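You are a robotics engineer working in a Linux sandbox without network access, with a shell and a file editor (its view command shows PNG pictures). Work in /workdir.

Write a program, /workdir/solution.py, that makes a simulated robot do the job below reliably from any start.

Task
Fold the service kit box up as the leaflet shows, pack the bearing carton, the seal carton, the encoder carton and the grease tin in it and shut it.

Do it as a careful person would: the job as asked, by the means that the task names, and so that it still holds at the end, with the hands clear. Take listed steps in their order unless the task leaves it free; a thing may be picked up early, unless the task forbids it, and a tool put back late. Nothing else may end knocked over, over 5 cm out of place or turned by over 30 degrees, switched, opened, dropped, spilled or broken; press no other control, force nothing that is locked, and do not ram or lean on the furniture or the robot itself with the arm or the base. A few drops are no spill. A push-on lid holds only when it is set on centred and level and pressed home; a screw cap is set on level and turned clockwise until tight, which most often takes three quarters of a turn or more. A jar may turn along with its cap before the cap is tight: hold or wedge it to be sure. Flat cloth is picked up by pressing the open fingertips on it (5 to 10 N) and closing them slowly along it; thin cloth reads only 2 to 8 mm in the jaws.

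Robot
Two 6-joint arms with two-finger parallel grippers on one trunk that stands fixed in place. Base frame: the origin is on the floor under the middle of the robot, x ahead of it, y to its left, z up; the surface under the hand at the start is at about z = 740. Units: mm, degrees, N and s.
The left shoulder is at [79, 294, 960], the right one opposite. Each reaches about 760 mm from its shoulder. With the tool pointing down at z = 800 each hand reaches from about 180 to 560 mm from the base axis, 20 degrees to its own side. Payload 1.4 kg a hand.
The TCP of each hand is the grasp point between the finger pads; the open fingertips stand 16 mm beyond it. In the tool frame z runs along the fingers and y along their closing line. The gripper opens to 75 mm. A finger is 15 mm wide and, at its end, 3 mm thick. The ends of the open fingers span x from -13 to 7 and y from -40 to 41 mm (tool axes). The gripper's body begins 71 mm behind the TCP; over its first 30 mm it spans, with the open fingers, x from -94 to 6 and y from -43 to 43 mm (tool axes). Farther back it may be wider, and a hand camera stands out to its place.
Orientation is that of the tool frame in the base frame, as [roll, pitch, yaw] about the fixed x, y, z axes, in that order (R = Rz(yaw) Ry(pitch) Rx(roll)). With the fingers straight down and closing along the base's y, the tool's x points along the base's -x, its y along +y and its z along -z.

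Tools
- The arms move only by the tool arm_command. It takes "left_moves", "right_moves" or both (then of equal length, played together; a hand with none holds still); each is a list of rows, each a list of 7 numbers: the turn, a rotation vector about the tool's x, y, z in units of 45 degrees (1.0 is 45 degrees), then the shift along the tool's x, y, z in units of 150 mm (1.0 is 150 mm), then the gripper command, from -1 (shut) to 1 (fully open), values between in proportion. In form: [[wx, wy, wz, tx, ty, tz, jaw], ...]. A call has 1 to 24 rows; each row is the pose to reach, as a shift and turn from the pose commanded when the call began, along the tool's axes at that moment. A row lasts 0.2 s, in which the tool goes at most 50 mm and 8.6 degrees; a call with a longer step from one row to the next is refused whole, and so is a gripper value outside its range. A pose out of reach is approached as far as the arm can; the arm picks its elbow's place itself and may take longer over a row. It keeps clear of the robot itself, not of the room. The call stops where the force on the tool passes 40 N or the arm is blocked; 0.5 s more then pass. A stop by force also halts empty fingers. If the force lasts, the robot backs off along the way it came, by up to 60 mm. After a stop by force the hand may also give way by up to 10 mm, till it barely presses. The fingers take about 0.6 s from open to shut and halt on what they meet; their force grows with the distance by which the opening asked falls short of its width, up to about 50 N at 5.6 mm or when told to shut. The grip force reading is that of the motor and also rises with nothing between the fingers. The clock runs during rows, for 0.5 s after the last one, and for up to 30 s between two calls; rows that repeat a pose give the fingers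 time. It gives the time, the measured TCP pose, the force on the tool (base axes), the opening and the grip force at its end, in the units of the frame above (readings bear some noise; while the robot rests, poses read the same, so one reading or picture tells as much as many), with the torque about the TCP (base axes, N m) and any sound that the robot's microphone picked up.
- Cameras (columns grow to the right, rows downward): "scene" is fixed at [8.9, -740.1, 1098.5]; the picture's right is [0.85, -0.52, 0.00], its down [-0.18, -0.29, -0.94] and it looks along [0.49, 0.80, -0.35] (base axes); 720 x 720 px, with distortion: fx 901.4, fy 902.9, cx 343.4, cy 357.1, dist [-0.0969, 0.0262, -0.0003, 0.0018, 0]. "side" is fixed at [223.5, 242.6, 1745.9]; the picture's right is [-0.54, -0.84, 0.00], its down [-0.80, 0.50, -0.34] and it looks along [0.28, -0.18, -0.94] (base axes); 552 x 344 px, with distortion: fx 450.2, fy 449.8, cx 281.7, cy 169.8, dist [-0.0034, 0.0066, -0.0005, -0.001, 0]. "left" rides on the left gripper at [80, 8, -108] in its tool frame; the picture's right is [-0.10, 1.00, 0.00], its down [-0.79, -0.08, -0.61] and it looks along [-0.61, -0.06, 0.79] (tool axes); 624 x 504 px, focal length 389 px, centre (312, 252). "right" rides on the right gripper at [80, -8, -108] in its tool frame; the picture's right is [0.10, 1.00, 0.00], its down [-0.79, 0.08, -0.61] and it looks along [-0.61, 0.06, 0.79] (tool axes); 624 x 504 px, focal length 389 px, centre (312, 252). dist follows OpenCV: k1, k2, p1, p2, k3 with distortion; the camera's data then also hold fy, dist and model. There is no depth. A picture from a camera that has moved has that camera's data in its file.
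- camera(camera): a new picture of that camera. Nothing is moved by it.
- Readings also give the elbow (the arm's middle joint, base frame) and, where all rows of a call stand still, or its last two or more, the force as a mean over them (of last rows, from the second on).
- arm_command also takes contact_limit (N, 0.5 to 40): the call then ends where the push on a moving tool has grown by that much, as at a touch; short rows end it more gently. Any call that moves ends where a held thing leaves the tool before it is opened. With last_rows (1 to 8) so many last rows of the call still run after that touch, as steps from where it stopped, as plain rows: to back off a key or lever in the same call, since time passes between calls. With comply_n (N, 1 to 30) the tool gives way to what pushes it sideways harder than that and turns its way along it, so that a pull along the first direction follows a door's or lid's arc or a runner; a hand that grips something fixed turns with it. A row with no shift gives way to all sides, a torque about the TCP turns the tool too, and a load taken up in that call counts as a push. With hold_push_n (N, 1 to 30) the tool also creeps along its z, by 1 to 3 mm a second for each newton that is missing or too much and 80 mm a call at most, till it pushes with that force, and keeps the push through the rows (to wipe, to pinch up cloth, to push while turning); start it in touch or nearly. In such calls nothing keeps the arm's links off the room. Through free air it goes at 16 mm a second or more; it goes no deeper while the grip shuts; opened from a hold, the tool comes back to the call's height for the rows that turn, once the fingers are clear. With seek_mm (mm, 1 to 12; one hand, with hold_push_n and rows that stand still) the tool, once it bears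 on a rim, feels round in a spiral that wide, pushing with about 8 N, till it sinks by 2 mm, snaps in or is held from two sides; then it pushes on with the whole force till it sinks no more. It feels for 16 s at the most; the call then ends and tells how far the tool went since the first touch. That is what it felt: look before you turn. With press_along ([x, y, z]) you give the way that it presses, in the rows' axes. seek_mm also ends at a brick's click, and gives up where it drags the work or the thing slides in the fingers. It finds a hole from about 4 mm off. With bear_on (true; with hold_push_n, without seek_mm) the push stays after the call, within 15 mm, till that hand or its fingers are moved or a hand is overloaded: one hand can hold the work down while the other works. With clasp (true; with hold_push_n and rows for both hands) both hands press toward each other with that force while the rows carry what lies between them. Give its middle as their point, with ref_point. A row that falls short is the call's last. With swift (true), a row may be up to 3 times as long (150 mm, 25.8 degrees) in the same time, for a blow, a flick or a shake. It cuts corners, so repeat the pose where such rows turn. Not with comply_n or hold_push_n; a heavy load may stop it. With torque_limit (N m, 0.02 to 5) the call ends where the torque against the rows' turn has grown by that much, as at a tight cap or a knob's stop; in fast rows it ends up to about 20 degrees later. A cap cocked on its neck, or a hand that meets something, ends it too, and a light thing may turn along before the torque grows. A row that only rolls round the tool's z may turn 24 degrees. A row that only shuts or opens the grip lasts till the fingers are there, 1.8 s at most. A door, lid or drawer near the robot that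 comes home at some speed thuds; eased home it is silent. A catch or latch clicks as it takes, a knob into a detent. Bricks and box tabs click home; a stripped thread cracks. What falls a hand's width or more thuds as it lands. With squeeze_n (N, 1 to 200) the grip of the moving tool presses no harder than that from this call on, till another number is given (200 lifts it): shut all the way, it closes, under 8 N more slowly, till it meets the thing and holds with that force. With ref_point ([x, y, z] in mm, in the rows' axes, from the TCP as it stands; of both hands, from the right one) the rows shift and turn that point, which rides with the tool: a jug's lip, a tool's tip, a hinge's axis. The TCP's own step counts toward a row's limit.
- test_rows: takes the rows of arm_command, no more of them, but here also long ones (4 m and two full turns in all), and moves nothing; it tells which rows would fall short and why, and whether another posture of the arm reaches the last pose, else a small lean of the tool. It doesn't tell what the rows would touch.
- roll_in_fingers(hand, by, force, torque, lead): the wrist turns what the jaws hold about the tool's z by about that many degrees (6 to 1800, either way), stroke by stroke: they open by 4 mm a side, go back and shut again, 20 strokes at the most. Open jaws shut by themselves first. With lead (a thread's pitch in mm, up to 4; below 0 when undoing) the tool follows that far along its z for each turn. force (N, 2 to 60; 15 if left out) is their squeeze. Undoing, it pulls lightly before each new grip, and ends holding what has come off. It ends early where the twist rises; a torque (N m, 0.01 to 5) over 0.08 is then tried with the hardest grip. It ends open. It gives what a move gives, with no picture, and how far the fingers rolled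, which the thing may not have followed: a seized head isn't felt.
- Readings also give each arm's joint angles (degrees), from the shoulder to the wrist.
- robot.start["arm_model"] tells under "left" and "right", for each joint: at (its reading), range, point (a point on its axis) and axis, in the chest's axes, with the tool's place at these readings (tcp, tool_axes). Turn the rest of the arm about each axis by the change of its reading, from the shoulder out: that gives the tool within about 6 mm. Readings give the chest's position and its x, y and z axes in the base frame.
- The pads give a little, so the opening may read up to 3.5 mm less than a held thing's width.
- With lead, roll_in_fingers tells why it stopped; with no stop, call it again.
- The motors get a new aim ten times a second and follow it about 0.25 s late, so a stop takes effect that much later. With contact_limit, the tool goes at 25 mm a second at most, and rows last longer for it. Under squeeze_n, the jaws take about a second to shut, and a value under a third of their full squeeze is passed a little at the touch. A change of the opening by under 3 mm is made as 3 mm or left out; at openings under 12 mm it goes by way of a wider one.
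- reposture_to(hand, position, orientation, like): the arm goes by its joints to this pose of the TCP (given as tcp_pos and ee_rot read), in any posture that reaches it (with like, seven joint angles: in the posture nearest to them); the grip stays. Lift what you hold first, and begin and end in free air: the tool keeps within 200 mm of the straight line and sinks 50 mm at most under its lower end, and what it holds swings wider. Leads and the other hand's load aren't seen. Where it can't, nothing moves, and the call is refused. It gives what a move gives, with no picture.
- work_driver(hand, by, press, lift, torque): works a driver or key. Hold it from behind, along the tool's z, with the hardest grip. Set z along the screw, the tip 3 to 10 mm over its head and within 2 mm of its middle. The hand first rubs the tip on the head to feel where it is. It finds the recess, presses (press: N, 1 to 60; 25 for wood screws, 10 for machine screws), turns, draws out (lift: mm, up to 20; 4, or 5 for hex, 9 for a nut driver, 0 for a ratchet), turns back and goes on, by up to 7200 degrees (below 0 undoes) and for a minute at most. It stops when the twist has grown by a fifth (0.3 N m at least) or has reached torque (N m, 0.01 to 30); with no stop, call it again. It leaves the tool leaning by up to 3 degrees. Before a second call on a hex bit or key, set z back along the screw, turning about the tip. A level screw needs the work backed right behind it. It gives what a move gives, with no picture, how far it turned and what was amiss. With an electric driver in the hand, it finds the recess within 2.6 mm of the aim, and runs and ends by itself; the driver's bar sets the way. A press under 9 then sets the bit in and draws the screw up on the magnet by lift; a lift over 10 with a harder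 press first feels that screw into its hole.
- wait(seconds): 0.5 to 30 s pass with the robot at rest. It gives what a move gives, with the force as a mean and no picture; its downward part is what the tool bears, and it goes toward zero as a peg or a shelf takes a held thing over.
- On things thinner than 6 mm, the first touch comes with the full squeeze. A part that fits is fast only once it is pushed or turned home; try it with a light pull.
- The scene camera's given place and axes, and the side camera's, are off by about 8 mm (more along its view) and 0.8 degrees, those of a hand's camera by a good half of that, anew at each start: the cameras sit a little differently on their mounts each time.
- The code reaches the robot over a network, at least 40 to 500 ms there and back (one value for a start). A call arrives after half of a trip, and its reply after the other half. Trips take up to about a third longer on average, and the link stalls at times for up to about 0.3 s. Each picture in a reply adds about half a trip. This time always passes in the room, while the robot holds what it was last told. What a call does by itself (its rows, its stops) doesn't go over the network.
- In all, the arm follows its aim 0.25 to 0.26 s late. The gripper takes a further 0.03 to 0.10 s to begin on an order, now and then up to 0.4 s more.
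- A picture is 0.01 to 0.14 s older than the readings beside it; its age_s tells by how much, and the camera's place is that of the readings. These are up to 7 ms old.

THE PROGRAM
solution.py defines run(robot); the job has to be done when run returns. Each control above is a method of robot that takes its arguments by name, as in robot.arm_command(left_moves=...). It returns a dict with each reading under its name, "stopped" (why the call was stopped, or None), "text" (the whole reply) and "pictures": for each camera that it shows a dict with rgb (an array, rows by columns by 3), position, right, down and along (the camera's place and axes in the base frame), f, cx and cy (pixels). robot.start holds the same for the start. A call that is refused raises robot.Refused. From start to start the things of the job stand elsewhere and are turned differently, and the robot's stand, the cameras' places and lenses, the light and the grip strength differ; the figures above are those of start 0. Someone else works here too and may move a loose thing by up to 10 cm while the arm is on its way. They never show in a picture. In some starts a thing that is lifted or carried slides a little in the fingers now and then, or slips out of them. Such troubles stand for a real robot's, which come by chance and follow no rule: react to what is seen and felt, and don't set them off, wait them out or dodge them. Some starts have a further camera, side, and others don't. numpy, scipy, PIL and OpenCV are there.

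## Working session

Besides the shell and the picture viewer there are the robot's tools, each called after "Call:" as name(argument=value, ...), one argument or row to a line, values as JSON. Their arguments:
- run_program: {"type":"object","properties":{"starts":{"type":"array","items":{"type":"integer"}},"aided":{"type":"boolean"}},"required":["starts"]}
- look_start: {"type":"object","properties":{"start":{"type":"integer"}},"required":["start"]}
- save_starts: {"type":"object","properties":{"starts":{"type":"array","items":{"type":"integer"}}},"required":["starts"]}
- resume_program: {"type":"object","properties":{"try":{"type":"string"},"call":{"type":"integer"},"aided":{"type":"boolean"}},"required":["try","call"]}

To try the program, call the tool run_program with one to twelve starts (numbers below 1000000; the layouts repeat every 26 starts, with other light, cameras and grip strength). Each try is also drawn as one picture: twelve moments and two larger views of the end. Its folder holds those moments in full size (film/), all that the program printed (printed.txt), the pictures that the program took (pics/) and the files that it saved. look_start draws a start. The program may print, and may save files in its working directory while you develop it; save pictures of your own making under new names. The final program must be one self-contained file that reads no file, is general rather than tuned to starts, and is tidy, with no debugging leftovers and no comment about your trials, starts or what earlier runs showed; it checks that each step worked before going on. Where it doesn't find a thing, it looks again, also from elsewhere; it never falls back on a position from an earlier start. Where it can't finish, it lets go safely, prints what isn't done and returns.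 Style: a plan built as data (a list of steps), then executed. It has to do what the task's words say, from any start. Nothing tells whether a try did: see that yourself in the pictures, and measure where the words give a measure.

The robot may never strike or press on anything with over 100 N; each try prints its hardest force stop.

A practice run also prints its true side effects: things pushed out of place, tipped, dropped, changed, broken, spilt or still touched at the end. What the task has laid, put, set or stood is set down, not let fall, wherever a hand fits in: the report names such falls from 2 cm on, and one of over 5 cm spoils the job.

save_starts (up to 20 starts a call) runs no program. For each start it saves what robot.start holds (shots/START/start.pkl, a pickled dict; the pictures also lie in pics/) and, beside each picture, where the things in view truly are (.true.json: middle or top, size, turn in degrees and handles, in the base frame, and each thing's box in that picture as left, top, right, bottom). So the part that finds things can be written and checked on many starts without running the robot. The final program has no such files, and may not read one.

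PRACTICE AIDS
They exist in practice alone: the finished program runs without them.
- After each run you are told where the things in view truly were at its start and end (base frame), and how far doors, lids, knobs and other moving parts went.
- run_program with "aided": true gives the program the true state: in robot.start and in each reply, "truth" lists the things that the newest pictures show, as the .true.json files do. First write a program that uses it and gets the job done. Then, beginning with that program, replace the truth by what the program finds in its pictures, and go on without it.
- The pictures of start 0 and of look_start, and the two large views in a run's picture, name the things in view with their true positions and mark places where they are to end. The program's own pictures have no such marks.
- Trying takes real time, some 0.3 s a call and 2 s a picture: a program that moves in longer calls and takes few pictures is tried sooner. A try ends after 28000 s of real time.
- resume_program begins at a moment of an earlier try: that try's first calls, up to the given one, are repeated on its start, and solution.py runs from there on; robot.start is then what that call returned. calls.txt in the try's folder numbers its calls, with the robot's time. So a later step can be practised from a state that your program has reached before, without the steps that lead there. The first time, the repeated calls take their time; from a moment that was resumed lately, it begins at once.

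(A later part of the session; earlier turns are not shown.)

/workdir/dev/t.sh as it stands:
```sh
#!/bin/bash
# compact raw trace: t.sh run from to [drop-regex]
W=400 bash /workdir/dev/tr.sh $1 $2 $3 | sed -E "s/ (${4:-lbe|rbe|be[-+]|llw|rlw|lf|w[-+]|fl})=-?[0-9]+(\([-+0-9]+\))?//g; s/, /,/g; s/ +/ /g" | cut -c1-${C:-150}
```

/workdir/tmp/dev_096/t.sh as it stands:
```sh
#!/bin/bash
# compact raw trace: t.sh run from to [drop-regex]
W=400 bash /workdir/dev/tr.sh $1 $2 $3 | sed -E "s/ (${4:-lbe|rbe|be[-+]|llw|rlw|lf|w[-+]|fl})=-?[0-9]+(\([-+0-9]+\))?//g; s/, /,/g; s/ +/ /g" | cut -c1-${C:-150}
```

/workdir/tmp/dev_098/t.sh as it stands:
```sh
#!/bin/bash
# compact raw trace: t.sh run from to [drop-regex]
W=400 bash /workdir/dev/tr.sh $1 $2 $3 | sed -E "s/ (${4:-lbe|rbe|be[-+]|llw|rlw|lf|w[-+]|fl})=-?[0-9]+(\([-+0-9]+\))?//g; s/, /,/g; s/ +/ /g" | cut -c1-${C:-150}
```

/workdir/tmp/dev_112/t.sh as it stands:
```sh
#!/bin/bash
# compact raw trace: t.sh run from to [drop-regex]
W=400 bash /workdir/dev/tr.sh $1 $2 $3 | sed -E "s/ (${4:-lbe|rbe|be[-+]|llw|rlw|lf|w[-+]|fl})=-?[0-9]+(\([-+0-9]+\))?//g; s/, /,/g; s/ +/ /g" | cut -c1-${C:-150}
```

```bash
cd /workdir; for s in 0 2 5; do echo "--- $s"; bash dev/br.sh 113_start$s | cut -c1-200; done
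```

```text
--- 0
16 pinch side-  (R,(-55,-1,15),40,1.4) -> 13 @476,-15,-12  t=82
31 pinch side-  (R,(-55,-1,15),40,1.4) -> 23 @475,-16,-12  t=106
46 pinch side-  (R,(-55,-1,15),40,1.4) -> 32 @475,-16,-12  t=128
60 fold side-  (R,(-55,-1,30),0.8) -> {73 ! stopped in row 2 (right hand): the held thing left the tool; the commanded pose is now the} 65 {79 awkward pinch side+ 20.0 to [380. -40.] -45.0} @386,-44,-
93 pinch side+  (R,(-55,1,15),52,1.6) -> 18 @389,-46,-44  t=211
108 pinch side+  (R,(-55,1,15),52,1.6) -> 34 @388,-47,-44  t=233
123 fold side+  (R,(-55,1,15),0.4) -> 69 @390,-46,-43  t=257
141 press side-  (L,(55,-1,-25),1.9),(R,(45.0),-40,0.2) -> 80/0/0 @389,-45,-43  t=287
162 press side-  (L,(28,-1,-10),1.5),(R,(45.0),-40,0.6) -> 86/0/0 @390,-46,-43  t=317
181 press side+  (R,(-55,1,42),2.3),(L,(-45.0),40,0.4) -> 80/0/0 @388,-46,-44  t=356
202 press side+  (R,(-55,1,42),2.3),(L,(-45.0),40,0.4) -> 83/0/0 {223 awkward twist front ear- 20.0 to [380. 0.] 15.0} @380,-1,14  t=437
238 twist front ear-  (R,(-1,0),25,2.5),(L,45,(160.0),0.1) -> 89/85 {255 awkward twist front ear+ 5.0 to [380. 0.] 0.0} @380,-1,1  t=522
269 twist front ear+  (R,(1,15),0,2.4),(L,-45,(160.0),0.1) -> 89(+3)/84 {286 awkward twist back ear- 5.3 to [355. 0.] -15.0} @360,-1,-15  t=609
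301 twist back ear-  (L,(-1,0),25,2.5),(R,0,(-160.0),0.1) -> 89/86 @363,-0,-15  t=643
318 twist back ear+  (L,(1,15),25,2.5),(R,45,(-160.0),0.5) -> 90(-4)/83 @364,-1,-15  t=684
334 curl top  (R,(0,1,-8),1.4),(L,-15,20,0.9) -> 0/0 @362,1,-15  t=720
349 curl top  (R,(0,1,-8),1.4),(L,-15,20,0.9) -> 0/0 @362,2,-15  t=746
364 curl top  (R,(0,1,-8),1.4),(L,-15,20,0.9) -> 0/0 @362,4,-15  t=772
379 curl top  (R,(0,1,-8),1.7),(L,-15,20,1.4) -> 0/37 @363,3,-15  t=798
395 hoist front  (R,(15,1,-8),3.4),(L,-15,20,0.9) -> 21/47(+3) {413 awkward roll inner 20.0 to [380. 0.] 15.0} @386,4,16  t=889
428 roll inner  (R,(-40,1,32),4.9),(L,15,45,1.7) -> @386,6,16  t=972
463 pinch wing+  (L,(228,-1,0),52,2.1) -> 16 @384,3,16  t=996
478 pinch wing+  (L,(228,-1,0),52,2.0) -> 33 @382,-1,17  t=1018
492 fold wing+  (L,(205,-1,0),0.5) -> 67 @376,-7,18  t=1043
510 fold wing+  (L,(205,-1,0),0.5) -> 93 {527 awkward pinch wing- 20.0 to [505. -80.] 15.0} @510,-79,15  t=1114
542 pinch wing-  (L,(228,1,15),40,1.1) -> 0 @509,-78,16  t=1141
558 pinch wing-  (L,(228,1,15),40,1.0) -> 0 @507,-77,16  t=1164
573 pinch wing-  (L,(228,1,15),40,1.0) -> 4 @505,-76,16  t=1187
587 pinch wing-  (L,(228,1,15),40,1.7) -> 15(-4) @504,-75,16  t=1210
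602 pinch wing-  (L,(228,1,15),40,1.5) -> 22 @504,-74,16  t=1232
616 pinch wing-  (L,(205,1,30),40,1.7) -> 29 @503,-73,16  t=1254
630 pinch wing-  (L,(205,1,30),52,1.8) -> 49 @503,-71,16 fe-=90(-5) t=1278
645 fold wing-  (L,(250,1,30),0.6) -> 71 @503,-70,16 fe-=90(-8) t=1303
663 fold wing-  (L,(250,1,30),0.6) -> 77 @502,-69,16 fe-=90(-8) t=1327
680 fold wing-  (L,(250,1,30),0.6) -> 89 @501,-69,15 fe-=90(-9) t=1352
697 pinch flap  (L,(-30,-1,15),40,1.0) -> 15(-4) @501,-65,15 fe-=90(-9) t=1376
712 pinch flap  (L,(-30,-1,15),40,1.0) -> 23(-4) @501,-66,15 fe-=90(-9) t=1397
726 pinch flap  (L,(-30,-1,15),40,1.0) -> 30(-4) @501,-68,15 fe-=90(-9) t=1419
740 pinch flap  (L,(-30,-1,15),40,1.3) -> 61(-3) @503,-69,16 fe-=90(-9) t=1442
755 fold flap  (L,(-30,-1,15),0.4) -> 73 @503,-69,16 fe-=90(-9) t=1467
773 peel back  (L,(25,-1,42),48,1.8),(R,(-40,1,15),0.1) -> 16/0 @504,-74,17 fe-=90(-6) t=1507
796 raise back  (L,(-30,-1,10),1.6),(R,(-40,1,15),0.1) -> 33/0 {826 awkward pack encoder carton 20.0 to [480. -40.] 15.0} @486,-40,15 fe-=90(-5) t=1587
841 pack encoder carton  (L,180,15,(46.0),0.0),(L,90,15,1.5) -> {859 TROUBLE pack encoder carton it is not seen in the box} @486,-40,15 fe-=90(-5) t=1633
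875 pack encoder carton  (R,15,40,(46.0),0.0),(R,270,40,2.8) -> {896 TROUBLE pack grease tin it is out of reach} {912 TROUBLE pack grease tin it is out of reach} {928 TROUBLE pack grease tin it is out
--- 2
16 pinch side-  (L,(55,1,30),40,2.9) -> 13 @498,-42,16  t=81
31 pinch side-  (L,(55,1,30),40,2.8) -> 23(-3) @497,-42,16  t=106
46 pinch side-  (L,(55,1,30),40,2.8) -> 33 @496,-43,16  t=129
61 fold side-  (L,(55,1,30),1.2) -> 69 {78 awkward pinch side+ 20.0 to [380. -80.] -45.0} @388,-81,-44  t=191
90 pinch side+  (R,(-55,1,15),52,1.5) -> 21 @387,-83,-44  t=218
106 pinch side+  (R,(-55,1,15),52,1.4) -> 39 @386,-84,-44  t=239
120 fold side+  (R,(-55,1,15),0.4) -> 73 @386,-83,-44  t=264
138 press side-  (L,(55,-1,-25),1.9),(R,(45.0),-40,0.3) -> 80/0/0 @384,-81,-44  t=296
157 press side-  (L,(-28,1,30),1.7),(R,(0.0),-110,0.7) -> 85/0/0 @387,-81,-45  t=332
178 press side+  (R,(-55,1,42),2.3),(L,(-45.0),40,0.3) -> 82/0/0 @386,-82,-45  t=373
199 press side+  (R,(-55,1,42),2.3),(L,(-45.0),40,0.3) -> 85/0/0 {219 awkward twist front ear- 20.0 to [ 380. -160.] 0.0} @384,-157,-0  t=459
234 twist front ear-  (R,(-1,0),0,2.1),(L,45,(160.0),0.2) -> 89/85 @385,-158,-0  t=496
251 twist front ear+  (R,(1,15),0,2.3),(L,0,(160.0),0.3) -> 90/85 {268 awkward twist back ear- 20.0 to [380. 0.] -15.0} @380,-2,-16  t=593
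282 twist back ear-  (L,(-1,0),25,2.4),(R,0,(-160.0),0.1) -> 87/86 @382,-1,-16  t=628
298 twist back ear+  (L,(1,15),25,3.4),(R,45,(-160.0),0.5) -> 88(-3)/85 @383,0,-16  t=672
314 curl top  (R,(15,1,8),1.3),(L,-15,20,0.9) -> 0/0 @382,-1,-16  t=708
329 curl top  (R,(15,1,8),1.3),(L,-15,20,0.9) -> 0/0 @382,-1,-16  t=733
343 curl top  (R,(15,1,8),1.3),(L,-15,20,0.9) -> 11/0 @383,-1,-16  t=758
357 curl top  (R,(0,1,-8),1.3),(L,-15,20,1.2) -> 18(-9)/0(+16) @382,-2,-16 fr=18(-9) to=0(+16) t=784
371 hoist front  (R,(-15,1,-8),3.2),(L,-15,20,1.2) -> 29(-4)/1(+45) {389 awkward roll inner 7.8 to [380. 80.] 0.0} @381,79,-1 to=1(+44) in=41(-40) t=874
402 roll inner  (R,(-40,1,-8),3.8),(L,-15,45,2.0) -> {430 ! stopped in row 1 (right hand): the held thing left the tool; the commanded pose is now th} {431 ! stopped in row 1 (right hand): the held th
446 roll inner  (R,(-40,1,-8),3.9),(L,-15,45,1.9) -> {461 ! stopped in row 1 (left hand): the arm was blocked (hand on something outside); the comman} {461 TROUBLE roll inner stopped in row 1 (left ha
473 roll inner  (R,(-40,1,-8),4.0),(L,-15,45,1.9) -> {507 TROUBLE roll inner the fingertip has slipped over the wall's top} {510 ! left hand out of reach, approached as far as the arm can: row 10 (row
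532 roll inner  (R,(-40,1,-8),3.6),(L,-15,45,3.6) -> {536 ! stopped in row 9 (right hand): the force on the tool passed its limit at 40 N (the readin} {536 TROUBLE roll inner the right arm was stopped
548 roll inner  (R,(-40,1,-8),3.8),(L,-15,45,3.8) -> {582 ! stopped in row 1 (right hand): the force on the tool passed its limit at 40 N (the readin} {582 TROUBLE roll inner stopped in row 1 (right h
--- 5
16 pinch side-  (R,(28,-1,15),40,1.1) -> 12 @392,-96,-20  t=81
31 pinch side-  (R,(28,-1,15),40,1.2) -> 21 @390,-97,-20  t=102
46 pinch side-  (R,(28,-1,15),40,1.2) -> 29 @390,-97,-20  t=123
60 fold side-  (R,(0,-1,15),0.3) -> 68 {77 awkward pinch side+ 5.0 to [355. -80.] -30.0} @359,-79,-29  t=181
90 pinch side+  (R,(-55,1,0),52,1.8) -> 20 @355,-77,-30  t=206
105 pinch side+  (R,(-55,1,0),52,1.8) -> 41 @354,-75,-31  t=226
119 fold side+  (R,(-55,1,0),0.5) -> 68 @352,-73,-31  t=248
136 press side-  (L,(28,1,42),1.4),(R,(45.0),-40,0.5) -> 80/0/0 @350,-73,-31  t=279
156 press side-  (L,(28,1,42),1.3),(R,(45.0),-40,0.5) -> 82/0/0 @351,-73,-31  t=317
178 press side+  (R,(-55,1,42),2.2),(L,(-45.0),40,0.3) -> 79/0/0 @352,-74,-31  t=354
198 press side+  (R,(-55,1,42),2.2),(L,(-45.0),40,0.3) -> 83/0/0 {218 awkward twist front ear- 20.0 to [380. -80.] 15.0} @381,-80,15  t=438
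230 twist front ear-  (R,(-1,0),0,2.0),(L,45,(160.0),0.2) -> 89/82 @381,-80,14  t=470
246 twist front ear+  (R,(1,15),25,2.5),(L,0,(160.0),0.4) -> 89/83 {263 awkward twist back ear- 20.0 to [ 355. -120.] -15.0} @353,-123,-15  t=560
277 twist back ear-  (L,(-1,0),25,2.6),(R,45,(-160.0),0.2) -> 88/83(-3) {294 awkward twist back ear+ 8.2 to [330. -40.] 0.0} @331,-40,-0  t=641
307 twist back ear+  (L,(1,15),0,2.4),(R,-45,(-160.0),0.2) -> 88(-3)/84 @332,-41,-0  t=676
323 curl top  (R,(0,1,8),0.8),(L,-15,20,1.1) -> 0/4(-5) @330,-41,-0 fe-=89(+5) to=4(-5) t=709
338 curl top  (R,(0,1,8),0.8),(L,-15,20,1.3) -> 0/29(+3) @331,-42,-0 fe-=89(+5) t=732
352 hoist front  (R,(0,1,8),2.3),(L,-15,20,1.5) -> 26/45(+5) {369 awkward roll inner 7.2 to [ 330. -120.] 0.0} @330,-119,-0 fe-=89(+5) to=45(+5) t=813
382 roll inner  (R,(-40,1,-8),3.1),(L,-15,20,1.6) -> {410 ! stopped in row 1 (right hand): the held thing left the tool; the commanded pose is now th} {412 ! stopped in row 5 (right hand): the held th
443 pinch wing+  (L,(250,-1,0),52,1.3) -> 22 @424,-42,31  t=934
458 pinch wing+  (L,(250,-1,0),52,1.2) -> 35 @424,-44,33  t=954
473 fold wing+  (L,(205,-1,0),0.4) -> 41 @411,-61,38  t=978
492 fold wing+  (L,(205,-1,-10),0.9) -> 69 @407,-62,39  t=1006
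510 fold wing+  (L,(205,-1,-10),2.3) -> 93 {528 awkward pinch wing- 20.0 to [505. 0.] 45.0} @503,-1,45  t=1066
542 pinch wing-  (L,(205,1,0),52,1.1) -> 18(-3) {557 awkward pinch wing- 20.0 to [505. 40.] 45.0} @504,39,45  t=1120
569 pinch wing-  (L,(205,1,0),40,1.1) -> 24 {584 awkward pinch wing- 20.0 to [505. 40.] 45.0} @505,41,45  t=1175
596 pinch wing-  (L,(205,1,0),40,1.1) -> 31 @502,44,45  t=1198
611 pinch wing-  (L,(205,1,0),40,1.3) -> 61 @500,44,43  t=1218
626 fold wing-  (L,(228,1,0),0.3) -> 83 @501,51,41  t=1240
644 pinch flap  (L,(30,-1,15),40,2.6) -> 0 @499,50,42  t=1263
659 pinch flap  (L,(30,-1,15),40,3.0) -> 0 @499,49,42  t=1280
671 pinch flap  (L,(30,-1,15),40,3.1) -> 0 @497,52,42  t=1300
686 pinch flap  (L,(30,-1,15),40,3.9) -> {696 ! left hand out of reach, approached as far as the arm can: row 4 (row 4: the arm would mee} {697 TROUBLE pinch flap a pose was out of reach} 0 @501,45,42
709 pinch flap  (L,(30,-1,15),40,4.4) -> 13 @501,46,42  t=1352
723 pinch flap  (L,(30,-1,15),40,4.7) -> 21 @500,47,42  t=1372
738 pinch flap  (L,(30,-1,15),40,4.4) -> 27 @500,47,42  t=1393
752 pinch flap  (L,(30,-1,15),40,3.7) -> 35 @499,45,43  t=1414
766 fold flap  (L,(-30,-1,0),0.8) -> 42(+5) @518,32,43 fl=42(+5) t=1437
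785 fold flap  (L,(0,-1,15),0.6) -> 67 {803 awkward peel back 20.0 to [505. -40.] 30.0} @506,-37,31  t=1513
816 peel back  (L,(25,-1,30),42,3.5),(R,(-40,1,15),0.1) -> 12/0 @507,-38,31  t=1555
840 peel back  (L,(25,-1,42),42,2.4),(R,(-40,1,15),0.1) -> 12/0 @510,-43,31 to=82(-13) t=1590
862 peel back  (L,(25,-1,42),42,2.4),(R,(-40,1,15),0.1) -> 11/0 @512,-46,31 to=82(-17) t=1624
886 peel back  (L,(25,-1,42),42,2.5),(R,(-40,1,15),0.1) -> 12/0 @514,-49,32 to=82(-21) t=1660
909 peel back  (L,(25,-1,42),42,3.0),(R,(40,1,42),0.6) -> 11/0 @518,-53,32 to=82(-23) t=1695
930 peel back  (L,(25,-1,42),42,3.0),(R,(0,1,30),0.4) -> 12/0 @522,-59,32 to=82(-25) t=1731
953 peel back  (L,(0,-1,42),42,3.4),(R,(40,1,30),0.4) -> 12/0 @524,-61,32 to=82(-27) t=1766
976 peel back  (L,(0,-1,42),42,3.6),(R,(-40,1,15),0.6) -> 12/0 {999 LEFT ['peel back', 'raise back', 'pack encoder carton', 'pack grease tin', 'pack seal carto} @526,-65,32 to=82(-29) ba=12 t=1800
```

```bash
cd /workdir; cat dev/r.sh; bash dev/r.sh 113_start2 402 470 | cut -c1-190
```

```text
#!/bin/bash
C=170 bash /workdir/dev/t.sh $1 $2 $3 | sed -E 's/ (ls|rs|lfe)=[0-9]+//g; s/ \| \[[-0-9,]*\]//; s/ [0-9]+mm [0-9]+°//; s/ @.*//' | grep -v CHECKP
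402 look rs [[-1,-1,0]] [(41,0),(150,1)] box 381,79,-1 d(7,-3,-0.3) s-=86 s+=85 fe-=89 fe+=89(+3) fr=28 to=1(+44) in=41(-40) 
402 == roll inner [('right',(-40,1,-8),3.8),('left',[-15,45],2.0)]
405 look l [[1,-2,1]] [(62,0)] box 380,81,-2 d(6,-1,-0.8) s-=86 s+=85 fe-=89 fe+=89(+3) fr=28 to=1(+44) in=41(-41) 
408 look r [[-2,0,0]] [(74,24)] box 381,81,-1 d(7,-1,-0.2) s-=82 s+=85 fe-=89 fe+=89(+3) fr=28(-3) to=1(+43) in=41(-40) 
412 out (42,19) in (8,86) ph-63 w74 S1 [2,-1,-1] fw=29 iw=41 rfe=89
413 out (40,21) in (7,88) ph-64 w74 S0 [2,-1,-1] fw=32 iw=41 rfe=89
414 out (34,29) in (2,96) ph-65 w75 S1 [6,-1,-5] fw=43 iw=40 rfe=89
415 out (29,33) in (-2,101) ph-65 w75 S1 [1,-2,-2] fw=51 iw=40 rfe=89
416 out (23,37) in (-7,106) ph-66 w75 S1 [1,-2,-2] fw=60 iw=40 rfe=89
417 out (20,38) in (-10,107) ph-66 w75 S1 [5,-2,-4] fw=64 iw=40 rfe=89
418 out (15,40) in (-14,109) ph-67 w74 S2 [0,-4,0] fw=71 iw=40 rfe=89
419 out (8,42) in (-21,111) ph-67 w75 S1 [-2,-3,1] fw=81 iw=40 rfe=89
420 out (6,42) in (-24,111) ph-67 w75 S1 [0,-3,1] fw=84 iw=40 rfe=89
421 w66 out (1,40) in (-26,100) ph-66 w66 S1 [-2,-3,1] fw=90 iw=40 rfe=91
422 w62 out (1,31) in (-35,83) ph-55 w64 S0 [4,-1,-2] fw=90 wt=4 iw=53 rfe=90
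423 w59 out (5,27) in (-39,68) ph-43 w60 S0 [-6,-2,2] fw=90 wt=7 iw=69 rfe=90
424 w54 out (8,23) in (-39,50) ph-29 w55 S1 [-2,-2,3] fw=89 wt=11 iw=92 rfe=90
425 w47 out (5,31) in (-40,44) ph-17 w47 S1 [-5,-6,9] fw=91 wt=10 iw=98 rfe=92
426 w47 out (4,29) in (-41,43) ph-17 w47 S0 [-2,-4,10] fw=91 wt=11 iw=99 rfe=93
427 w47 out (4,28) in (-41,41) ph-16 w47 S0 [-2,-4,10] fw=91 wt=11 iw=101 rfe=93
428 w37 out (1,31) in (-38,34) ph-5 w39 S12 [-2,-6,15] fw=90 wt=13 iw=109 rfe=90
429 w37 out (1,29) in (-37,32) ph-4 w38 S10 [-1,-3,16] fw=90 wt=12 iw=113 rfe=90
430 ! stopped in row 1 (right hand): the held thing left the tool; the commanded pose is now the measured one
431 ! stopped in row 1 (right hand): the held thing left the tool; the commanded pose is now the measured one
432 w37 out (1,14) in (-36,16) ph-3 w37 S2 [-1,-1,14] fw=90 wt=20 iw=120 rfe=90
433 ! stopped in row 1 (right hand): the held thing left the tool; the commanded pose is now the measured one
434 ! stopped in row 3 (left hand): the arm was blocked (hand on something outside); the commanded pose is now the measured one
434 TROUBLE roll inner stopped in row 3 (left hand): the arm was blocked (hand on something outside); the commanded pose is now the measured one
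446 look sslr fr,to,in [[7,-6,-1],[11,-6,0]] [(138,0),(420,1),(148,1),(51,1)] box 373,86,-2 d(8,-2,-0.1) s-=85 s+=85 fe-=88 fe+=89(+4) fr=52(-4) to=14(+49) in=74(-46) 
446 == roll inner [('right',(-40,1,-8),3.9),('left',[-15,45],1.9)]
448 look l [[2,-1,1]] [(67,0)] box 372,88,-3 d(7,-0,-0.5) s-=85 s+=85 fe-=88 fe+=89(+4) fr=52(-5) to=14(+48) in=74(-45) 
453 look r [[1,4,0]] [(56,23),(0,1),(424,2)] box 370,84,-2 d(4,-3,-0.5) s-=77(+6) s+=85 fe-=88 fe+=89(+4) fr=51(-4) to=14(+49) in=74(-46) 
457 out (33,36) in (2,103) ph-65 w75 S0 [3,-1,-1] fw=51 wt=14 iw=74 rfe=89
458 out (28,36) in (-3,104) ph-65 w75 S0 [-2,-2,1] fw=52 wt=14 iw=74 rfe=89
459 out (26,37) in (-5,105) ph-66 w75 S0 [1,-1,-1] fw=55 wt=14 iw=74 rfe=89
460 out (21,39) in (-9,107) ph-67 w75 S0 [0,-3,3] fw=62 wt=14 iw=74 rfe=89
461 ! stopped in row 1 (left hand): the arm was blocked (hand on something outside); the commanded pose is now the measured one
461 TROUBLE roll inner stopped in row 1 (left hand): the arm was blocked (hand on something outside); the commanded pose is now the measured one
```

```bash
cd /workdir; cat dev/p5_belief.py dev/p5b_find.py
```

```text
# ------------------------------------------------------------------ belief
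# One Kalman filter holds the errors of the arms and cameras, the box's place and its folds.

BLOCK = {"left": np.s_[0:18], "right": np.s_[18:36], "scene": np.s_[36:42], "side": np.s_[42:48],
         "blur": np.s_[48:54], "place": np.s_[54:57], "folds": np.s_[57:57 + len(PANELS)]}
FOLD = {name: 57 + k for k, name in enumerate(PANELS)}
ARM_DOUBT = vec(1, 1.5, 1.5, 2.5, 2.5, 2, 6, 6, 5, 0.7, 0.9, 0.4, 3.5, 3.5, 4.5, 0.4, 0.4, 0.4)
CAMERA_DOUBT = vec(6, 6, 9, 0.6, 0.6, 0.6)
PICTURE_DOUBT = vec(0.3, 0.3, 0.3, 0.1, 0.1, 0.1)
DRIFT = vec(0.05, 0.08, 0.08, 0.15, 0.15, 0.1)  # what the error model leaves out, for 30 degrees that a joint has gone
FINGER_APEX = np.array([[4.1, -39.5, TIP], [4.1, 39.5, TIP]])


def carried_by():
    """For each pair of panels, whether the first turns with the second's crease."""
    names = list(PANELS)
    table = np.zeros((len(names), len(names)))
    for k, name in enumerate(names):
        while name != "floor":
            table[k, names.index(name)] = 1
            name = PANELS[name].parent
    return table


CARRIED_BY = carried_by()


def family(*names):
    """Panels and all that hang on them."""
    return [n for n, row in zip(PANELS, CARRIED_BY) if row[np.isin(list(PANELS), names)].any()]


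def named(folds):
    """The creases in a table of ranges. Those that share a key are folded alike."""
    return [str(name) for key in folds for name in np.ravel(key)]


def edges_of(names):
    return np.isin(list(PANELS), names)[EDGE_PANEL]


class Belief:
    def __init__(self, body):
        self.body, self.casts, self.mounts, self.seen_at = body, {}, {}, {}
        self.x = np.zeros(BLOCK["folds"].stop)
        self.cov = np.diag(np.r_[ARM_DOUBT, ARM_DOUBT, CAMERA_DOUBT, CAMERA_DOUBT, PICTURE_DOUBT,
                                 30, 30, 10, np.full(len(PANELS), 0.2)] ** 2)
        for h, arm in body.arms.items():
            c = Camera.of(body.robot.start["pictures"][h])
            self.mounts[h] = arm.read_axes.T @ (c.position - arm.read_tcp), arm.read_axes.T @ c.axes
            self.seen_at[h] = arm.q

    @property
    def box(self):
        return self.box_of(self.x)

    @staticmethod
    def box_of(x):
        return Box(x[54:56].copy(), x[56], dict(zip(PANELS, x[BLOCK["folds"]])))

    def assume(self, index, value, doubt):
        self.x[index] = value
        self.cov[index, :] = self.cov[:, index] = 0
        index = np.arange(len(self.x))[index]
        self.cov[index, index] = np.square(doubt)

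    def expect_place(self, box, doubt):
        self.assume(BLOCK["place"], (*box.centre, box.yaw), (doubt, doubt, doubt / 3))

    def loosen(self, index, doubt):
        index = np.arange(len(self.x))[index]
        self.cov[index, index] += np.square(doubt)

    def view(self, name, picture=None):
        view = View(name, picture or self.body.picture(name), self.casts)
        if name in HANDS:
            place, axes = self.mounts[name]
            tool = view.given.axes @ axes.T
            view.q = inverse(name, view.given.position - tool @ place, tool)
            way = np.sqrt(np.abs(view.q - self.seen_at[name]) / 30)
            self.loosen(BLOCK[name], np.r_[way * DRIFT, np.zeros(12)])
            self.seen_at[name] = view.q
            if self.body.arms[name].width > OPEN - 1:
                self.learn_mount(view)
        view.camera = self.camera(view, self.x)
        return view

    def camera(self, view, x):
        error, camera = x[BLOCK[view.name]], view.given
        if view.name in HANDS:
            (tcp, tool), (place, axes) = true_pose(view.name, view.q, error), self.mounts[view.name]
            camera = replace(camera, position=tcp + tool @ place, axes=tool @ axes)
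        return camera.moved(error[-6:])

    def learn_mount(self, view):
        """Place a hand's camera by where it sees the open fingertips."""
        place, axes = self.mounts[view.name]
        camera = replace(view.given, position=place, axes=axes)
        found = fingertips(view, camera.project(FINGER_APEX))
        if found is None:
            return
        mount = np.arange(len(self.x))[BLOCK[view.name]][-6:]
        tips = lambda change: camera.moved(change).project(FINGER_APEX).ravel()
        slope = np.zeros((4, len(self.x)))
        slope[:, mount] = np.transpose([tips(self.x[mount] + e) - tips(self.x[mount]) for e in np.eye(6)])
        gain = self.cov @ slope.T @ np.linalg.inv(slope @ self.cov @ slope.T + 1.5 ** 2 * np.eye(4))
        self.x = self.x + gain @ (found.ravel() - tips(self.x[mount]))
        self.cov = self.cov - gain @ slope @ self.cov

    def slopes(self, view, x, panels, places, normals):
        """Pixels of points on the box, and how they move along their normals with the state."""
        box, steady = self.box_of(x), self.camera(view, x)
        camera, points = steady.moved(x[BLOCK["blur"]]), placed(box, panels, places)
        pixels = camera.project(points)
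        local = np.column_stack([normals * camera.focal, -(normals * (pixels - camera.centre)).sum(1)])
        pull = local @ camera.axes.T / np.maximum(camera.depth(points), 10)[:, None]
        about = lambda centre: np.radians(np.cross(points - centre, pull))
        by_camera = -np.hstack([pull, about(camera.position)])
        slope = np.zeros((len(points), len(x)))
        for k in range(len(x))[BLOCK[view.name]]:
            other = self.camera(view, x + 0.01 * (np.arange(len(x)) == k))
            slope[:, k] = by_camera @ np.r_[other.position - steady.position, turn_of(other.axes @ steady.axes.T)] / 0.01
        slope[:, BLOCK["blur"]] = np.hstack([by_camera[:, :3] @ camera.axes, by_camera[:, 3:] @ camera.axes])
        slope[:, BLOCK["place"]] = np.column_stack([pull[:, :2], about(box.at(0, 0))[:, 2]])
        for k, (name, (r, t)) in enumerate(list(box.frames().items())[1:]):
            slope[:, FOLD[name]] = about(r @ PANELS[name].pivot + t) @ r @ PANELS[name].axis * CARRIED_BY[panels, k]
        return pixels, slope

    def fit(self, view, reaches=(24, 16, 10, 6, 4, 3), without=(), seeming=None):
        """Draw the model onto a picture's edges, beginning where the box seems to lie if that is given."""
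        self.assume(BLOCK["blur"], 0, PICTURE_DOUBT)
        prior, x = np.linalg.inv(self.cov), self.x.copy()
        information, chosen = prior, ~edges_of(without)
        for reach in (8,) * bool(seeming) + reaches:
            view.camera = self.camera(view, x).moved(x[BLOCK["blur"]])
            panels, places, found, normals = outline(view, seeming) if seeming else match_outline(view, self.box_of(x), reach, chosen)
            if len(found) < 8:
                break
            for _ in range(2):
                pixels, slope = self.slopes(view, x, panels, places, normals)
                miss, scale = ((pixels - found) * normals).sum(1), max(0.7, reach / 4)
                weight = 1 / (scale ** 2 + (0 * miss if seeming else miss ** 2)) / 4
                information = prior + slope.T @ (slope * weight[:, None])
                x = x - np.linalg.solve(information, slope.T @ (weight * miss) + prior @ (x - self.x))
            seeming = None
        self.x, self.cov = x, np.linalg.inv(information)
        view.camera = self.camera(view, x).moved(x[BLOCK["blur"]])

    def seeming_place(self, views, span, turn):
        """Where in the neighbourhood of its last place the box's shape fits the card in the pictures best."""
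        box, sights = self.box, [(view, view.evidence("card")) for view in views]
        for span, turn, cell, step in ((span, turn, 5, 4), (15, 4, 2, 1)):
            centre, yaw, _ = locate(sights, box.solids(), box.centre, box.yaw + np.arange(-turn, turn + 1, step), span, cell)
            box = replace(box, centre=centre, yaw=yaw)
        return box

    def refresh(self, views):
        for view in views:
            view.camera = self.camera(view, self.x)
        for hand, arm in self.body.arms.items():
            arm.error = self.x[BLOCK[hand]][:12].copy()

    def misfit(self, views):
        """The share of the model's outline that the pictures speak against."""
        right, wrong = np.sum([agreement(view, self.box) for view in views], 0)
        return wrong / (right + wrong + 15)

    def search(self, views, places, span, turn):
        """Find the box anew around one of several places. Returns the misfit."""
        x, cov, results = self.x, self.cov, []
        for place in places:
            self.x, self.cov = x.copy(), cov.copy()
            self.expect_place(place, 25)
            self.refresh(views)
            self.expect_place(self.seeming_place(views, span, turn), 25)
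            for view in views:
                self.refresh([view])
                self.fit(view, (16, 10, 6, 4, 3), seeming=self.seeming_place([view], 110, 8))
            self.refresh(views)
            results.append((self.misfit(views), self.x, self.cov))
        misfit, self.x, self.cov = min(results, key=lambda result: result[0])
        self.refresh(views)
        return misfit

    def scan(self, views, folds):
        """Try each crease's angles through its range, and take those that explain the pictures best."""
        names, counts = named(folds), [np.size(key) for key in folds]
        trials = [np.repeat(t, counts) for t in product(*(np.arange(low, high + 1.0, 2.5 * len(folds)) for low, high in folds.values()))]
        boxes = [self.box.folded(dict(zip(names, trial))) for trial in trials]
        best = trials[np.argmax(sum(likeness(view, boxes, edges_of(family(*names))) for view in views))]
        self.assume([FOLD[name] for name in names], best, 2.0 * len(folds))

    def follow(self, views, folds, moved):
        """Bring the belief up to date with new pictures. Returns the misfit."""
        self.loosen(BLOCK["place"], (moved, moved, moved / 3))
        self.loosen(BLOCK["folds"], 0.5 * (self.x[BLOCK["folds"]] > 5))
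        if folds:
            for view in views:
                self.fit(view, without=family(*named(folds)))
            self.refresh(views)
            self.scan(views, folds)
        for view in views:
            self.fit(view, (8, 5, 3) if folds else (24, 16, 10, 6, 4, 3))
        self.refresh(views)
        return self.misfit(views)


# ------------------------------------------------- the rest of the table top

SIZES = {"encoder carton": vec(62, 46, 19), "grease tin": vec(46, 46, 18), "seal carton": vec(50, 46, 16), "bearing carton": vec(44, 44, 17)}
LEAFLET_WIDTH, LEAFLET_LENGTH, LEAFLET_LEAN = 420.0, 297.0, 30.0


def table_edge(views):
    """The x at which the table begins."""
    xs, ys = np.arange(120.0, 480, 2), np.arange(-480.0, 481, 8)
    table, grey = (sum(view.from_above(view.kinds[kind], xs, ys).sum(1) for view in views) for kind in ("table", "grey"))
    return xs[np.cumsum(table / (table + grey + 1) - 0.35).argmin()]


def find_leaflet(views, edge):
    """The leaflet's foot is where white begins beyond the table's colour."""
    across = (-LEAFLET_WIDTH / 2, LEAFLET_WIDTH / 2)
    solids = [(1, corners([0], across, (0, 60)) @ rot(EY, LEAFLET_LEAN).T), (-1, corners((-30, 0), across, [0]))]
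    sights = []
    for view in views:
        white = view.kinds["grey"] & (view.light > np.median(view.light[view.kinds["table"]]) + 0.35)
        sights.append((view, white * 1.0 - view.kinds["table"]))
    centre, yaw, _ = locate(sights, solids, vec(edge + 330, 0), np.arange(-36.0, 37, 3), 260, 5)
    axes = rot(EZ, yaw) @ rot(EY, LEAFLET_LEAN)
    return Block(vec(*centre, TABLE) + axes @ vec(60, 0, LEAFLET_LENGTH / 2), axes, vec(64, LEAFLET_WIDTH / 2 + 6, LEAFLET_LENGTH / 2))


def find_thing(views, name, near, span, level):
    """A carton or the tin that lies on a level, by its colour and shape. None if it is not seen."""
    half, round_ = SIZES[name] / 2, "tin" in name
    rim = [(cosd(a), sind(a), z) for a in range(0, 360, 15) for z in (1.5, 2)]
    solid = (rim if round_ else corners((-1, 1), (-1, 1), (0, 2))) * half + (level - TABLE) * EZ
    around = lambda yaw, turn, step: yaw + np.arange(-turn, turn + 1.0, step) if not round_ else [0.0]
    sights = [(view, view.kinds[name]) for view in views]
    centre, _, _ = locate(sights, [(-0.3, solid * (2, 2, 1)), (1, solid)], near[:2], around(0, 90, 30), span, 4)
    best, found = 0.0, None
    for view in views:
        evidence = view.evidence(name)
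        if view.from_above(evidence > 0, *(c + np.arange(-50.0, 51, 4) for c in centre)).sum() > 25:
            place, yaw, _ = locate([(view, evidence)], [(1, solid)], centre, around(0, 90, 6), 36, 2)
            place, yaw, share = locate([(view, evidence)], [(1, solid)], place, around(yaw, 6, 1.5), 5, 0.7)
            sharpness = view.camera.focal[0] / np.linalg.norm(view.camera.position - vec(*place, TABLE))
            if share > 0.25 and share ** 2 * sharpness > best:
                best, found = share ** 2 * sharpness, Block(vec(*place, level + half[2]), rot(EZ, yaw), half)
    return found
```

```bash
cd /workdir; bash dev/r.sh 113_start0 334 413 | grep -v look | cut -c1-120; bash dev/r.sh 113_start2 314 389 | grep -v look| cut -c1-120; cat dev/p2_robot.py
```

```text
334 == curl top [('right',(0,1,-8),1.4),('left',[-15,20],0.9)]
343 touch out (119,-3) in (78,2) ph-7 w41 S2 [-3,-6,7] rfe=89
344 out (31,57) in (-8,51) ph9 w39 S0 [-4,-2,0] rfe=89
345 out (40,54) in (2,47) ph10 w39 S0 [7,4,-2] rfe=89
349 == curl top [('right',(0,1,-8),1.4),('left',[-15,20],0.9)]
358 touch out (120,-4) in (81,1) ph-8 w39 S2 [-1,-7,10] rfe=89
359 out (34,58) in (-4,52) ph9 w39 S0 [-6,-4,1] rfe=88
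360 out (42,56) in (4,49) ph10 w39 S0 [4,4,-1] rfe=88
364 == curl top [('right',(0,1,-8),1.4),('left',[-15,20],0.9)]
373 touch out (117,-4) in (78,1) ph-7 w39 S2 [4,-5,7] rfe=88
374 out (29,59) in (-9,52) ph9 w39 S0 [-5,-4,0] rfe=88
375 out (39,55) in (0,48) ph10 w39 S0 [6,4,-2] rfe=88
379 == curl top [('right',(0,1,-8),1.7),('left',[-15,20],1.4)]
388 touch out (117,-4) in (78,1) ph-7 w39 S1 [-1,-8,7] rfe=88
389 out (48,63) in (10,54) ph13 w39 S1 [-4,-6,2] iw=13 wt=74 fw=10 rfe=88
390 out (51,59) in (14,50) ph13 w39 S1 [3,-1,1] iw=11 wt=76 fw=6 rfe=88
395 == hoist front [('right',(15,1,-8),3.4),('left',[-15,20],0.9)]
406 out (45,44) in (43,43) ph18 w2 S49 [-4,-4,0] iw=11 wt=90 fw=7 rfe=88
407 out (45,41) in (43,40) ph19 w2 S49 [-8,-4,2] iw=10 wt=93 fw=4 rfe=88
408 out (23,74) in (21,74) ph21 w2 S48 [-5,-5,-1] iw=3 wt=63 fw=45 rfe=88
409 out (16,80) in (14,79) ph22 w2 S49 [2,1,-2] iw=2 wt=56 fw=54 rfe=88
413 awkward roll inner 20.0 to [380. 0.] 15.0
413 slide right side- (0,-1,15) 0.1
314 == curl top [('right',(15,1,8),1.3),('left',[-15,20],0.9)]
323 touch out (109,-2) in (70,5) ph-11 w40 S0 [-3,-2,1] rfe=89
324 out (35,67) in (-5,62) ph8 w40 S0 [-4,-3,0] rfe=89
325 out (44,64) in (5,58) ph9 w40 S0 [5,5,-1] rfe=89
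329 == curl top [('right',(15,1,8),1.3),('left',[-15,20],0.9)]
337 touch out (109,-3) in (70,5) ph-11 w40 S1 [-4,-5,3] rfe=89
338 out (33,66) in (-7,60) ph8 w40 S0 [-4,-3,1] rfe=89
339 out (40,63) in (1,57) ph9 w40 S0 [2,3,-1] rfe=89
343 == curl top [('right',(15,1,8),1.3),('left',[-15,20],0.9)]
351 touch out (109,-3) in (70,4) ph-11 w40 S1 [-1,-2,1] rfe=89
352 out (69,77) in (30,66) ph16 w41 S3 [-5,-8,2] fw=35 wt=14 iw=13 rfe=89
353 out (66,79) in (27,67) ph17 w41 S3 [-4,-8,3] fw=36 wt=15 iw=14 rfe=89
357 == curl top [('right',(0,1,-8),1.3),('left',[-15,20],1.2)]
365 touch out (108,-3) in (69,5) ph-11 w40 S1 [-4,-3,1] fw=5 wt=-2 rfe=89
366 out (64,79) in (25,68) ph15 w41 S3 [-7,-10,3] fw=42 wt=13 iw=12 rfe=89
367 out (62,81) in (23,70) ph16 w41 S3 [-3,-6,3] fw=44 wt=13 iw=12 rfe=89
371 == hoist front [('right',(-15,1,-8),3.2),('left',[-15,20],1.2)]
382 out (47,47) in (45,47) ph19 w2 S52 [-6,-4,2] fw=18 wt=13 iw=77 rfe=89
383 out (47,43) in (45,42) ph20 w2 S52 [-4,-2,3] fw=14 wt=12 iw=84 rfe=89
384 out (23,76) in (20,75) ph23 w2 S52 [-7,-4,0] fw=54 wt=6 iw=53 rfe=89
385 out (15,80) in (13,79) ph23 w2 S53 [-7,-5,0] fw=64 wt=4 iw=45 rfe=89
389 awkward roll inner 7.8 to [380. 80.] 0.0
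389 slide right side- (0,-1,15) 0.1


# ------------------------------------------------------------------ motion

OPEN, TIP = 75.0, 16.0
WORK_MIDDLE = vec(400, 0, 750)
MOST_GIVE = 102.0  # an arm that trails its command by much more counts as blocked


def true_pose(hand, q, error):
    """The TCP's pose, given the errors of the six readings and of the arm's mount."""
    tcp, axes = forward(hand, q + error[:6])
    tilt = turned_by(error[9:12])
    return (tcp - WORK_MIDDLE) @ tilt.T + WORK_MIDDLE + error[6:9], tilt @ axes


class Trouble(Exception):
    """A step did not go as planned."""


@dataclass
class Goal:
    """A point of the tool, where it is to be, and the force it is to exert there."""
    point: np.ndarray
    axes: np.ndarray
    jaw: float
    offset: np.ndarray = field(default_factory=lambda: vec(0, 0, TIP))
    force: np.ndarray = field(default_factory=lambda: np.zeros(3))
    moment: np.ndarray = field(default_factory=lambda: np.zeros(3))

    @property
    def tcp(self):
        return self.point - apply(self.axes, self.offset)

    @classmethod
    def stack(cls, goals):
        return cls(*(np.array([getattr(g, f.name) for g in goals], float) for f in fields(cls)))

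    def slack(self, **changes):
        return replace(self, force=0 * self.force, moment=0 * self.moment, **changes)

    def shifted(self, by, **changes):
        return replace(self, point=self.point + by, **changes)

    def toward(self, other, share):
        mix = lambda a, b: a + (b - a) * share
        offset = mix(self.offset, other.offset)
        axes = self.axes @ turned_by(turn_of(self.axes.T @ other.axes) * share)
        return Goal(mix(self.point, other.point), axes, mix(self.jaw, other.jaw), offset,
                    mix(self.force, other.force), mix(self.moment, other.moment))


class Arm:
    """One arm: what it was last told, what it reads, and how far the readings are off."""

    def __init__(self, name, reply):
        self.name = name
        self.error = np.zeros(12)
        self.read(reply)
        self.commanded = (self.read_tcp, self.read_axes)
        self.jaw = min(self.width, OPEN)
        self.settle()

    def read(self, reply):
        get = lambda key: np.array(reply[f"{self.name}_{key}"], float)
        self.read_tcp = get("tcp_pos")
        self.read_axes = Rotation.from_euler("xyz", get("ee_rot"), degrees=True).as_matrix()
        self.q = inverse(self.name, self.read_tcp, self.read_axes)
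        self.width, self.grip = float(get("grip_width")), float(get("finger_force"))
        self.load = get("ft_force")

    def pose(self):
        return true_pose(self.name, self.q, self.error)

    def at(self, offset=(0, 0, TIP)):
        tcp, axes = self.pose()
        return tcp + axes @ np.asarray(offset, float)

    def settle(self):
        """Take the commanded pose as the start of the next path."""
        tcp, axes = true_pose(self.name, inverse(self.name, *self.commanded), self.error)
        self.goal = Goal(tcp + TIP * axes[:, 2], axes, self.jaw)

    def demands(self, goal):
        """The joint readings at a goal, how much farther the joints are sent for its force, and the way that this asks of the TCP."""
        back = turned_by(-self.error[9:])
        tcp, point = ((p - WORK_MIDDLE - self.error[6:9]) @ back.T + WORK_MIDDLE for p in (goal.tcp, goal.point))
        q = inverse(self.name, tcp, back @ goal.axes)
        turns, give = yielding(self.name, q, point, goal.force, goal.moment)
        return q - self.error[:6], turns * (MOST_GIVE / np.maximum(give, MOST_GIVE))[..., None], give

    def joints_for(self, goal):
        return sum(self.demands(goal)[:2])


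class Body:
    """Both arms and the cameras."""

    def __init__(self, robot):
        self.robot = robot
        self.reply = robot.start
        self.arms = {h: Arm(h, robot.start) for h in HANDS}
        self.sounds = []

    def picture(self, camera):
        return self.robot.camera(camera=camera)["pictures"][camera]

    def stay(self, hand, reply):
        """Command the pose that a hand reads, so that its next rows begin from a known one."""
        with suppress(self.robot.Refused):
            self.robot.reposture_to(hand=hand, position=reply[f"{hand}_tcp_pos"], orientation=reply[f"{hand}_ee_rot"],
                                    like=reply[f"{hand}_joint angles"])

    def paced(self, stops, step, turn):
        """Rows through the stops, given as (joint angles, jaw) per hand, none of them too long."""
        rows = {h: [(inverse(h, *self.arms[h].commanded), self.arms[h].jaw)] for h in stops}
        for k in range(max(map(len, stops.values()))):
            legs = {h: (rows[h][-1], s[min(k, len(s) - 1)]) for h, s in stops.items()}
            count = 1
            for h, ((a, _), (b, _)) in legs.items():
                tcp, axes = forward(h, np.clip(np.linspace(a, b, 21), JOINT_LOW, JOINT_HIGH))
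                turns = turn_of(axes[:-1].transpose(0, 2, 1) @ axes[1:])
                count = max(count, math.ceil(20 * np.linalg.norm(np.diff(tcp, axis=0), axis=1).max() / step),
                            math.ceil(20 * np.linalg.norm(turns, axis=1).max() / turn))
            for h, ((a, jaw_a), (b, jaw_b)) in legs.items():
                rows[h] += zip(np.linspace(a, b, count + 1)[1:], np.linspace(jaw_a, jaw_b, count + 1)[1:])
        return {h: r[1:] for h, r in rows.items()}

    def play(self, stops, step=45.0, turn=8.0, carrying=False, **options):
        """Run the hands through their stops together. True if they got to the end."""
        while all(stops.values()):
            rows, moves, last = self.paced(stops, step, turn), {}, {}
            for h, r in rows.items():
                tcp0, axes0 = self.arms[h].commanded
                moves[f"{h}_moves"] = []
                for q, jaw in r[:24]:
                    tcp, axes = forward(h, np.clip(q, JOINT_LOW, JOINT_HIGH))
                    row = [*turn_of(axes0.T @ axes) / 45, *axes0.T @ (tcp - tcp0) / 150,
                           np.clip(2 * jaw / OPEN - 1, -1, 1)]
                    moves[f"{h}_moves"].append([float(x) for x in row])
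                    last[h] = (tcp, axes), jaw
            self.reply = reply = self.robot.arm_command(**moves, **options)
            self.sounds += re.findall(r"click|thud|crack", "".join(re.findall(r"heard:.*", reply["text"])))
            short = [h for h in rows if f"{h} hand out of reach" in reply["text"]]
            for h, arm in self.arms.items():
                arm.read(reply)
                if h in rows:
                    arm.commanded, arm.jaw = last[h]
                    if reply["stopped"] or h in short:
                        arm.commanded = (arm.read_tcp, arm.read_axes)
            for h in short * (not reply["stopped"]):
                self.stay(h, reply)
            slipped = re.search(r"row (\d+).*held thing left", reply["stopped"] or "")
            if short or reply["stopped"] and (carrying or not slipped):
                for h in rows:
                    self.arms[h].settle()
                return False
            done = min(int(slipped[1]), len(r) - 1) if slipped else 24
            stops = {h: r[done:] for h, r in rows.items()}
        return True

    def follow(self, paths, step=30.0, turn=6.0, hold=0, **options):
        """Move the hands through their goals together, on straight lines."""
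        stops = {h: [] for h in paths}
        for k in range(max(map(len, paths.values()))):
            legs = {h: (self.arms[h].goal, p[min(k, len(p) - 1)]) for h, p in paths.items()}
            count = 1
            for h, (a, b) in legs.items():
                (p0, r0), (p1, r1) = (forward(h, self.arms[h].joints_for(g)) for g in (a, b))
                count = max(count, math.ceil(np.linalg.norm(p1 - p0) / step),
                            math.ceil(np.linalg.norm(turn_of(r0.T @ r1)) / turn))
            for h, (a, b) in legs.items():
                goals = [a.toward(b, (i + 1) / count) for i in range(count)]
                stops[h] += [(self.arms[h].joints_for(g), g.jaw) for g in goals]
                self.arms[h].goal = b
        return self.play({h: s + s[-1:] * hold for h, s in stops.items()}, 48.0, 8.4, **options)

    def move(self, hand, *goals, **options):
        return self.follow({hand: goals}, **options)
```

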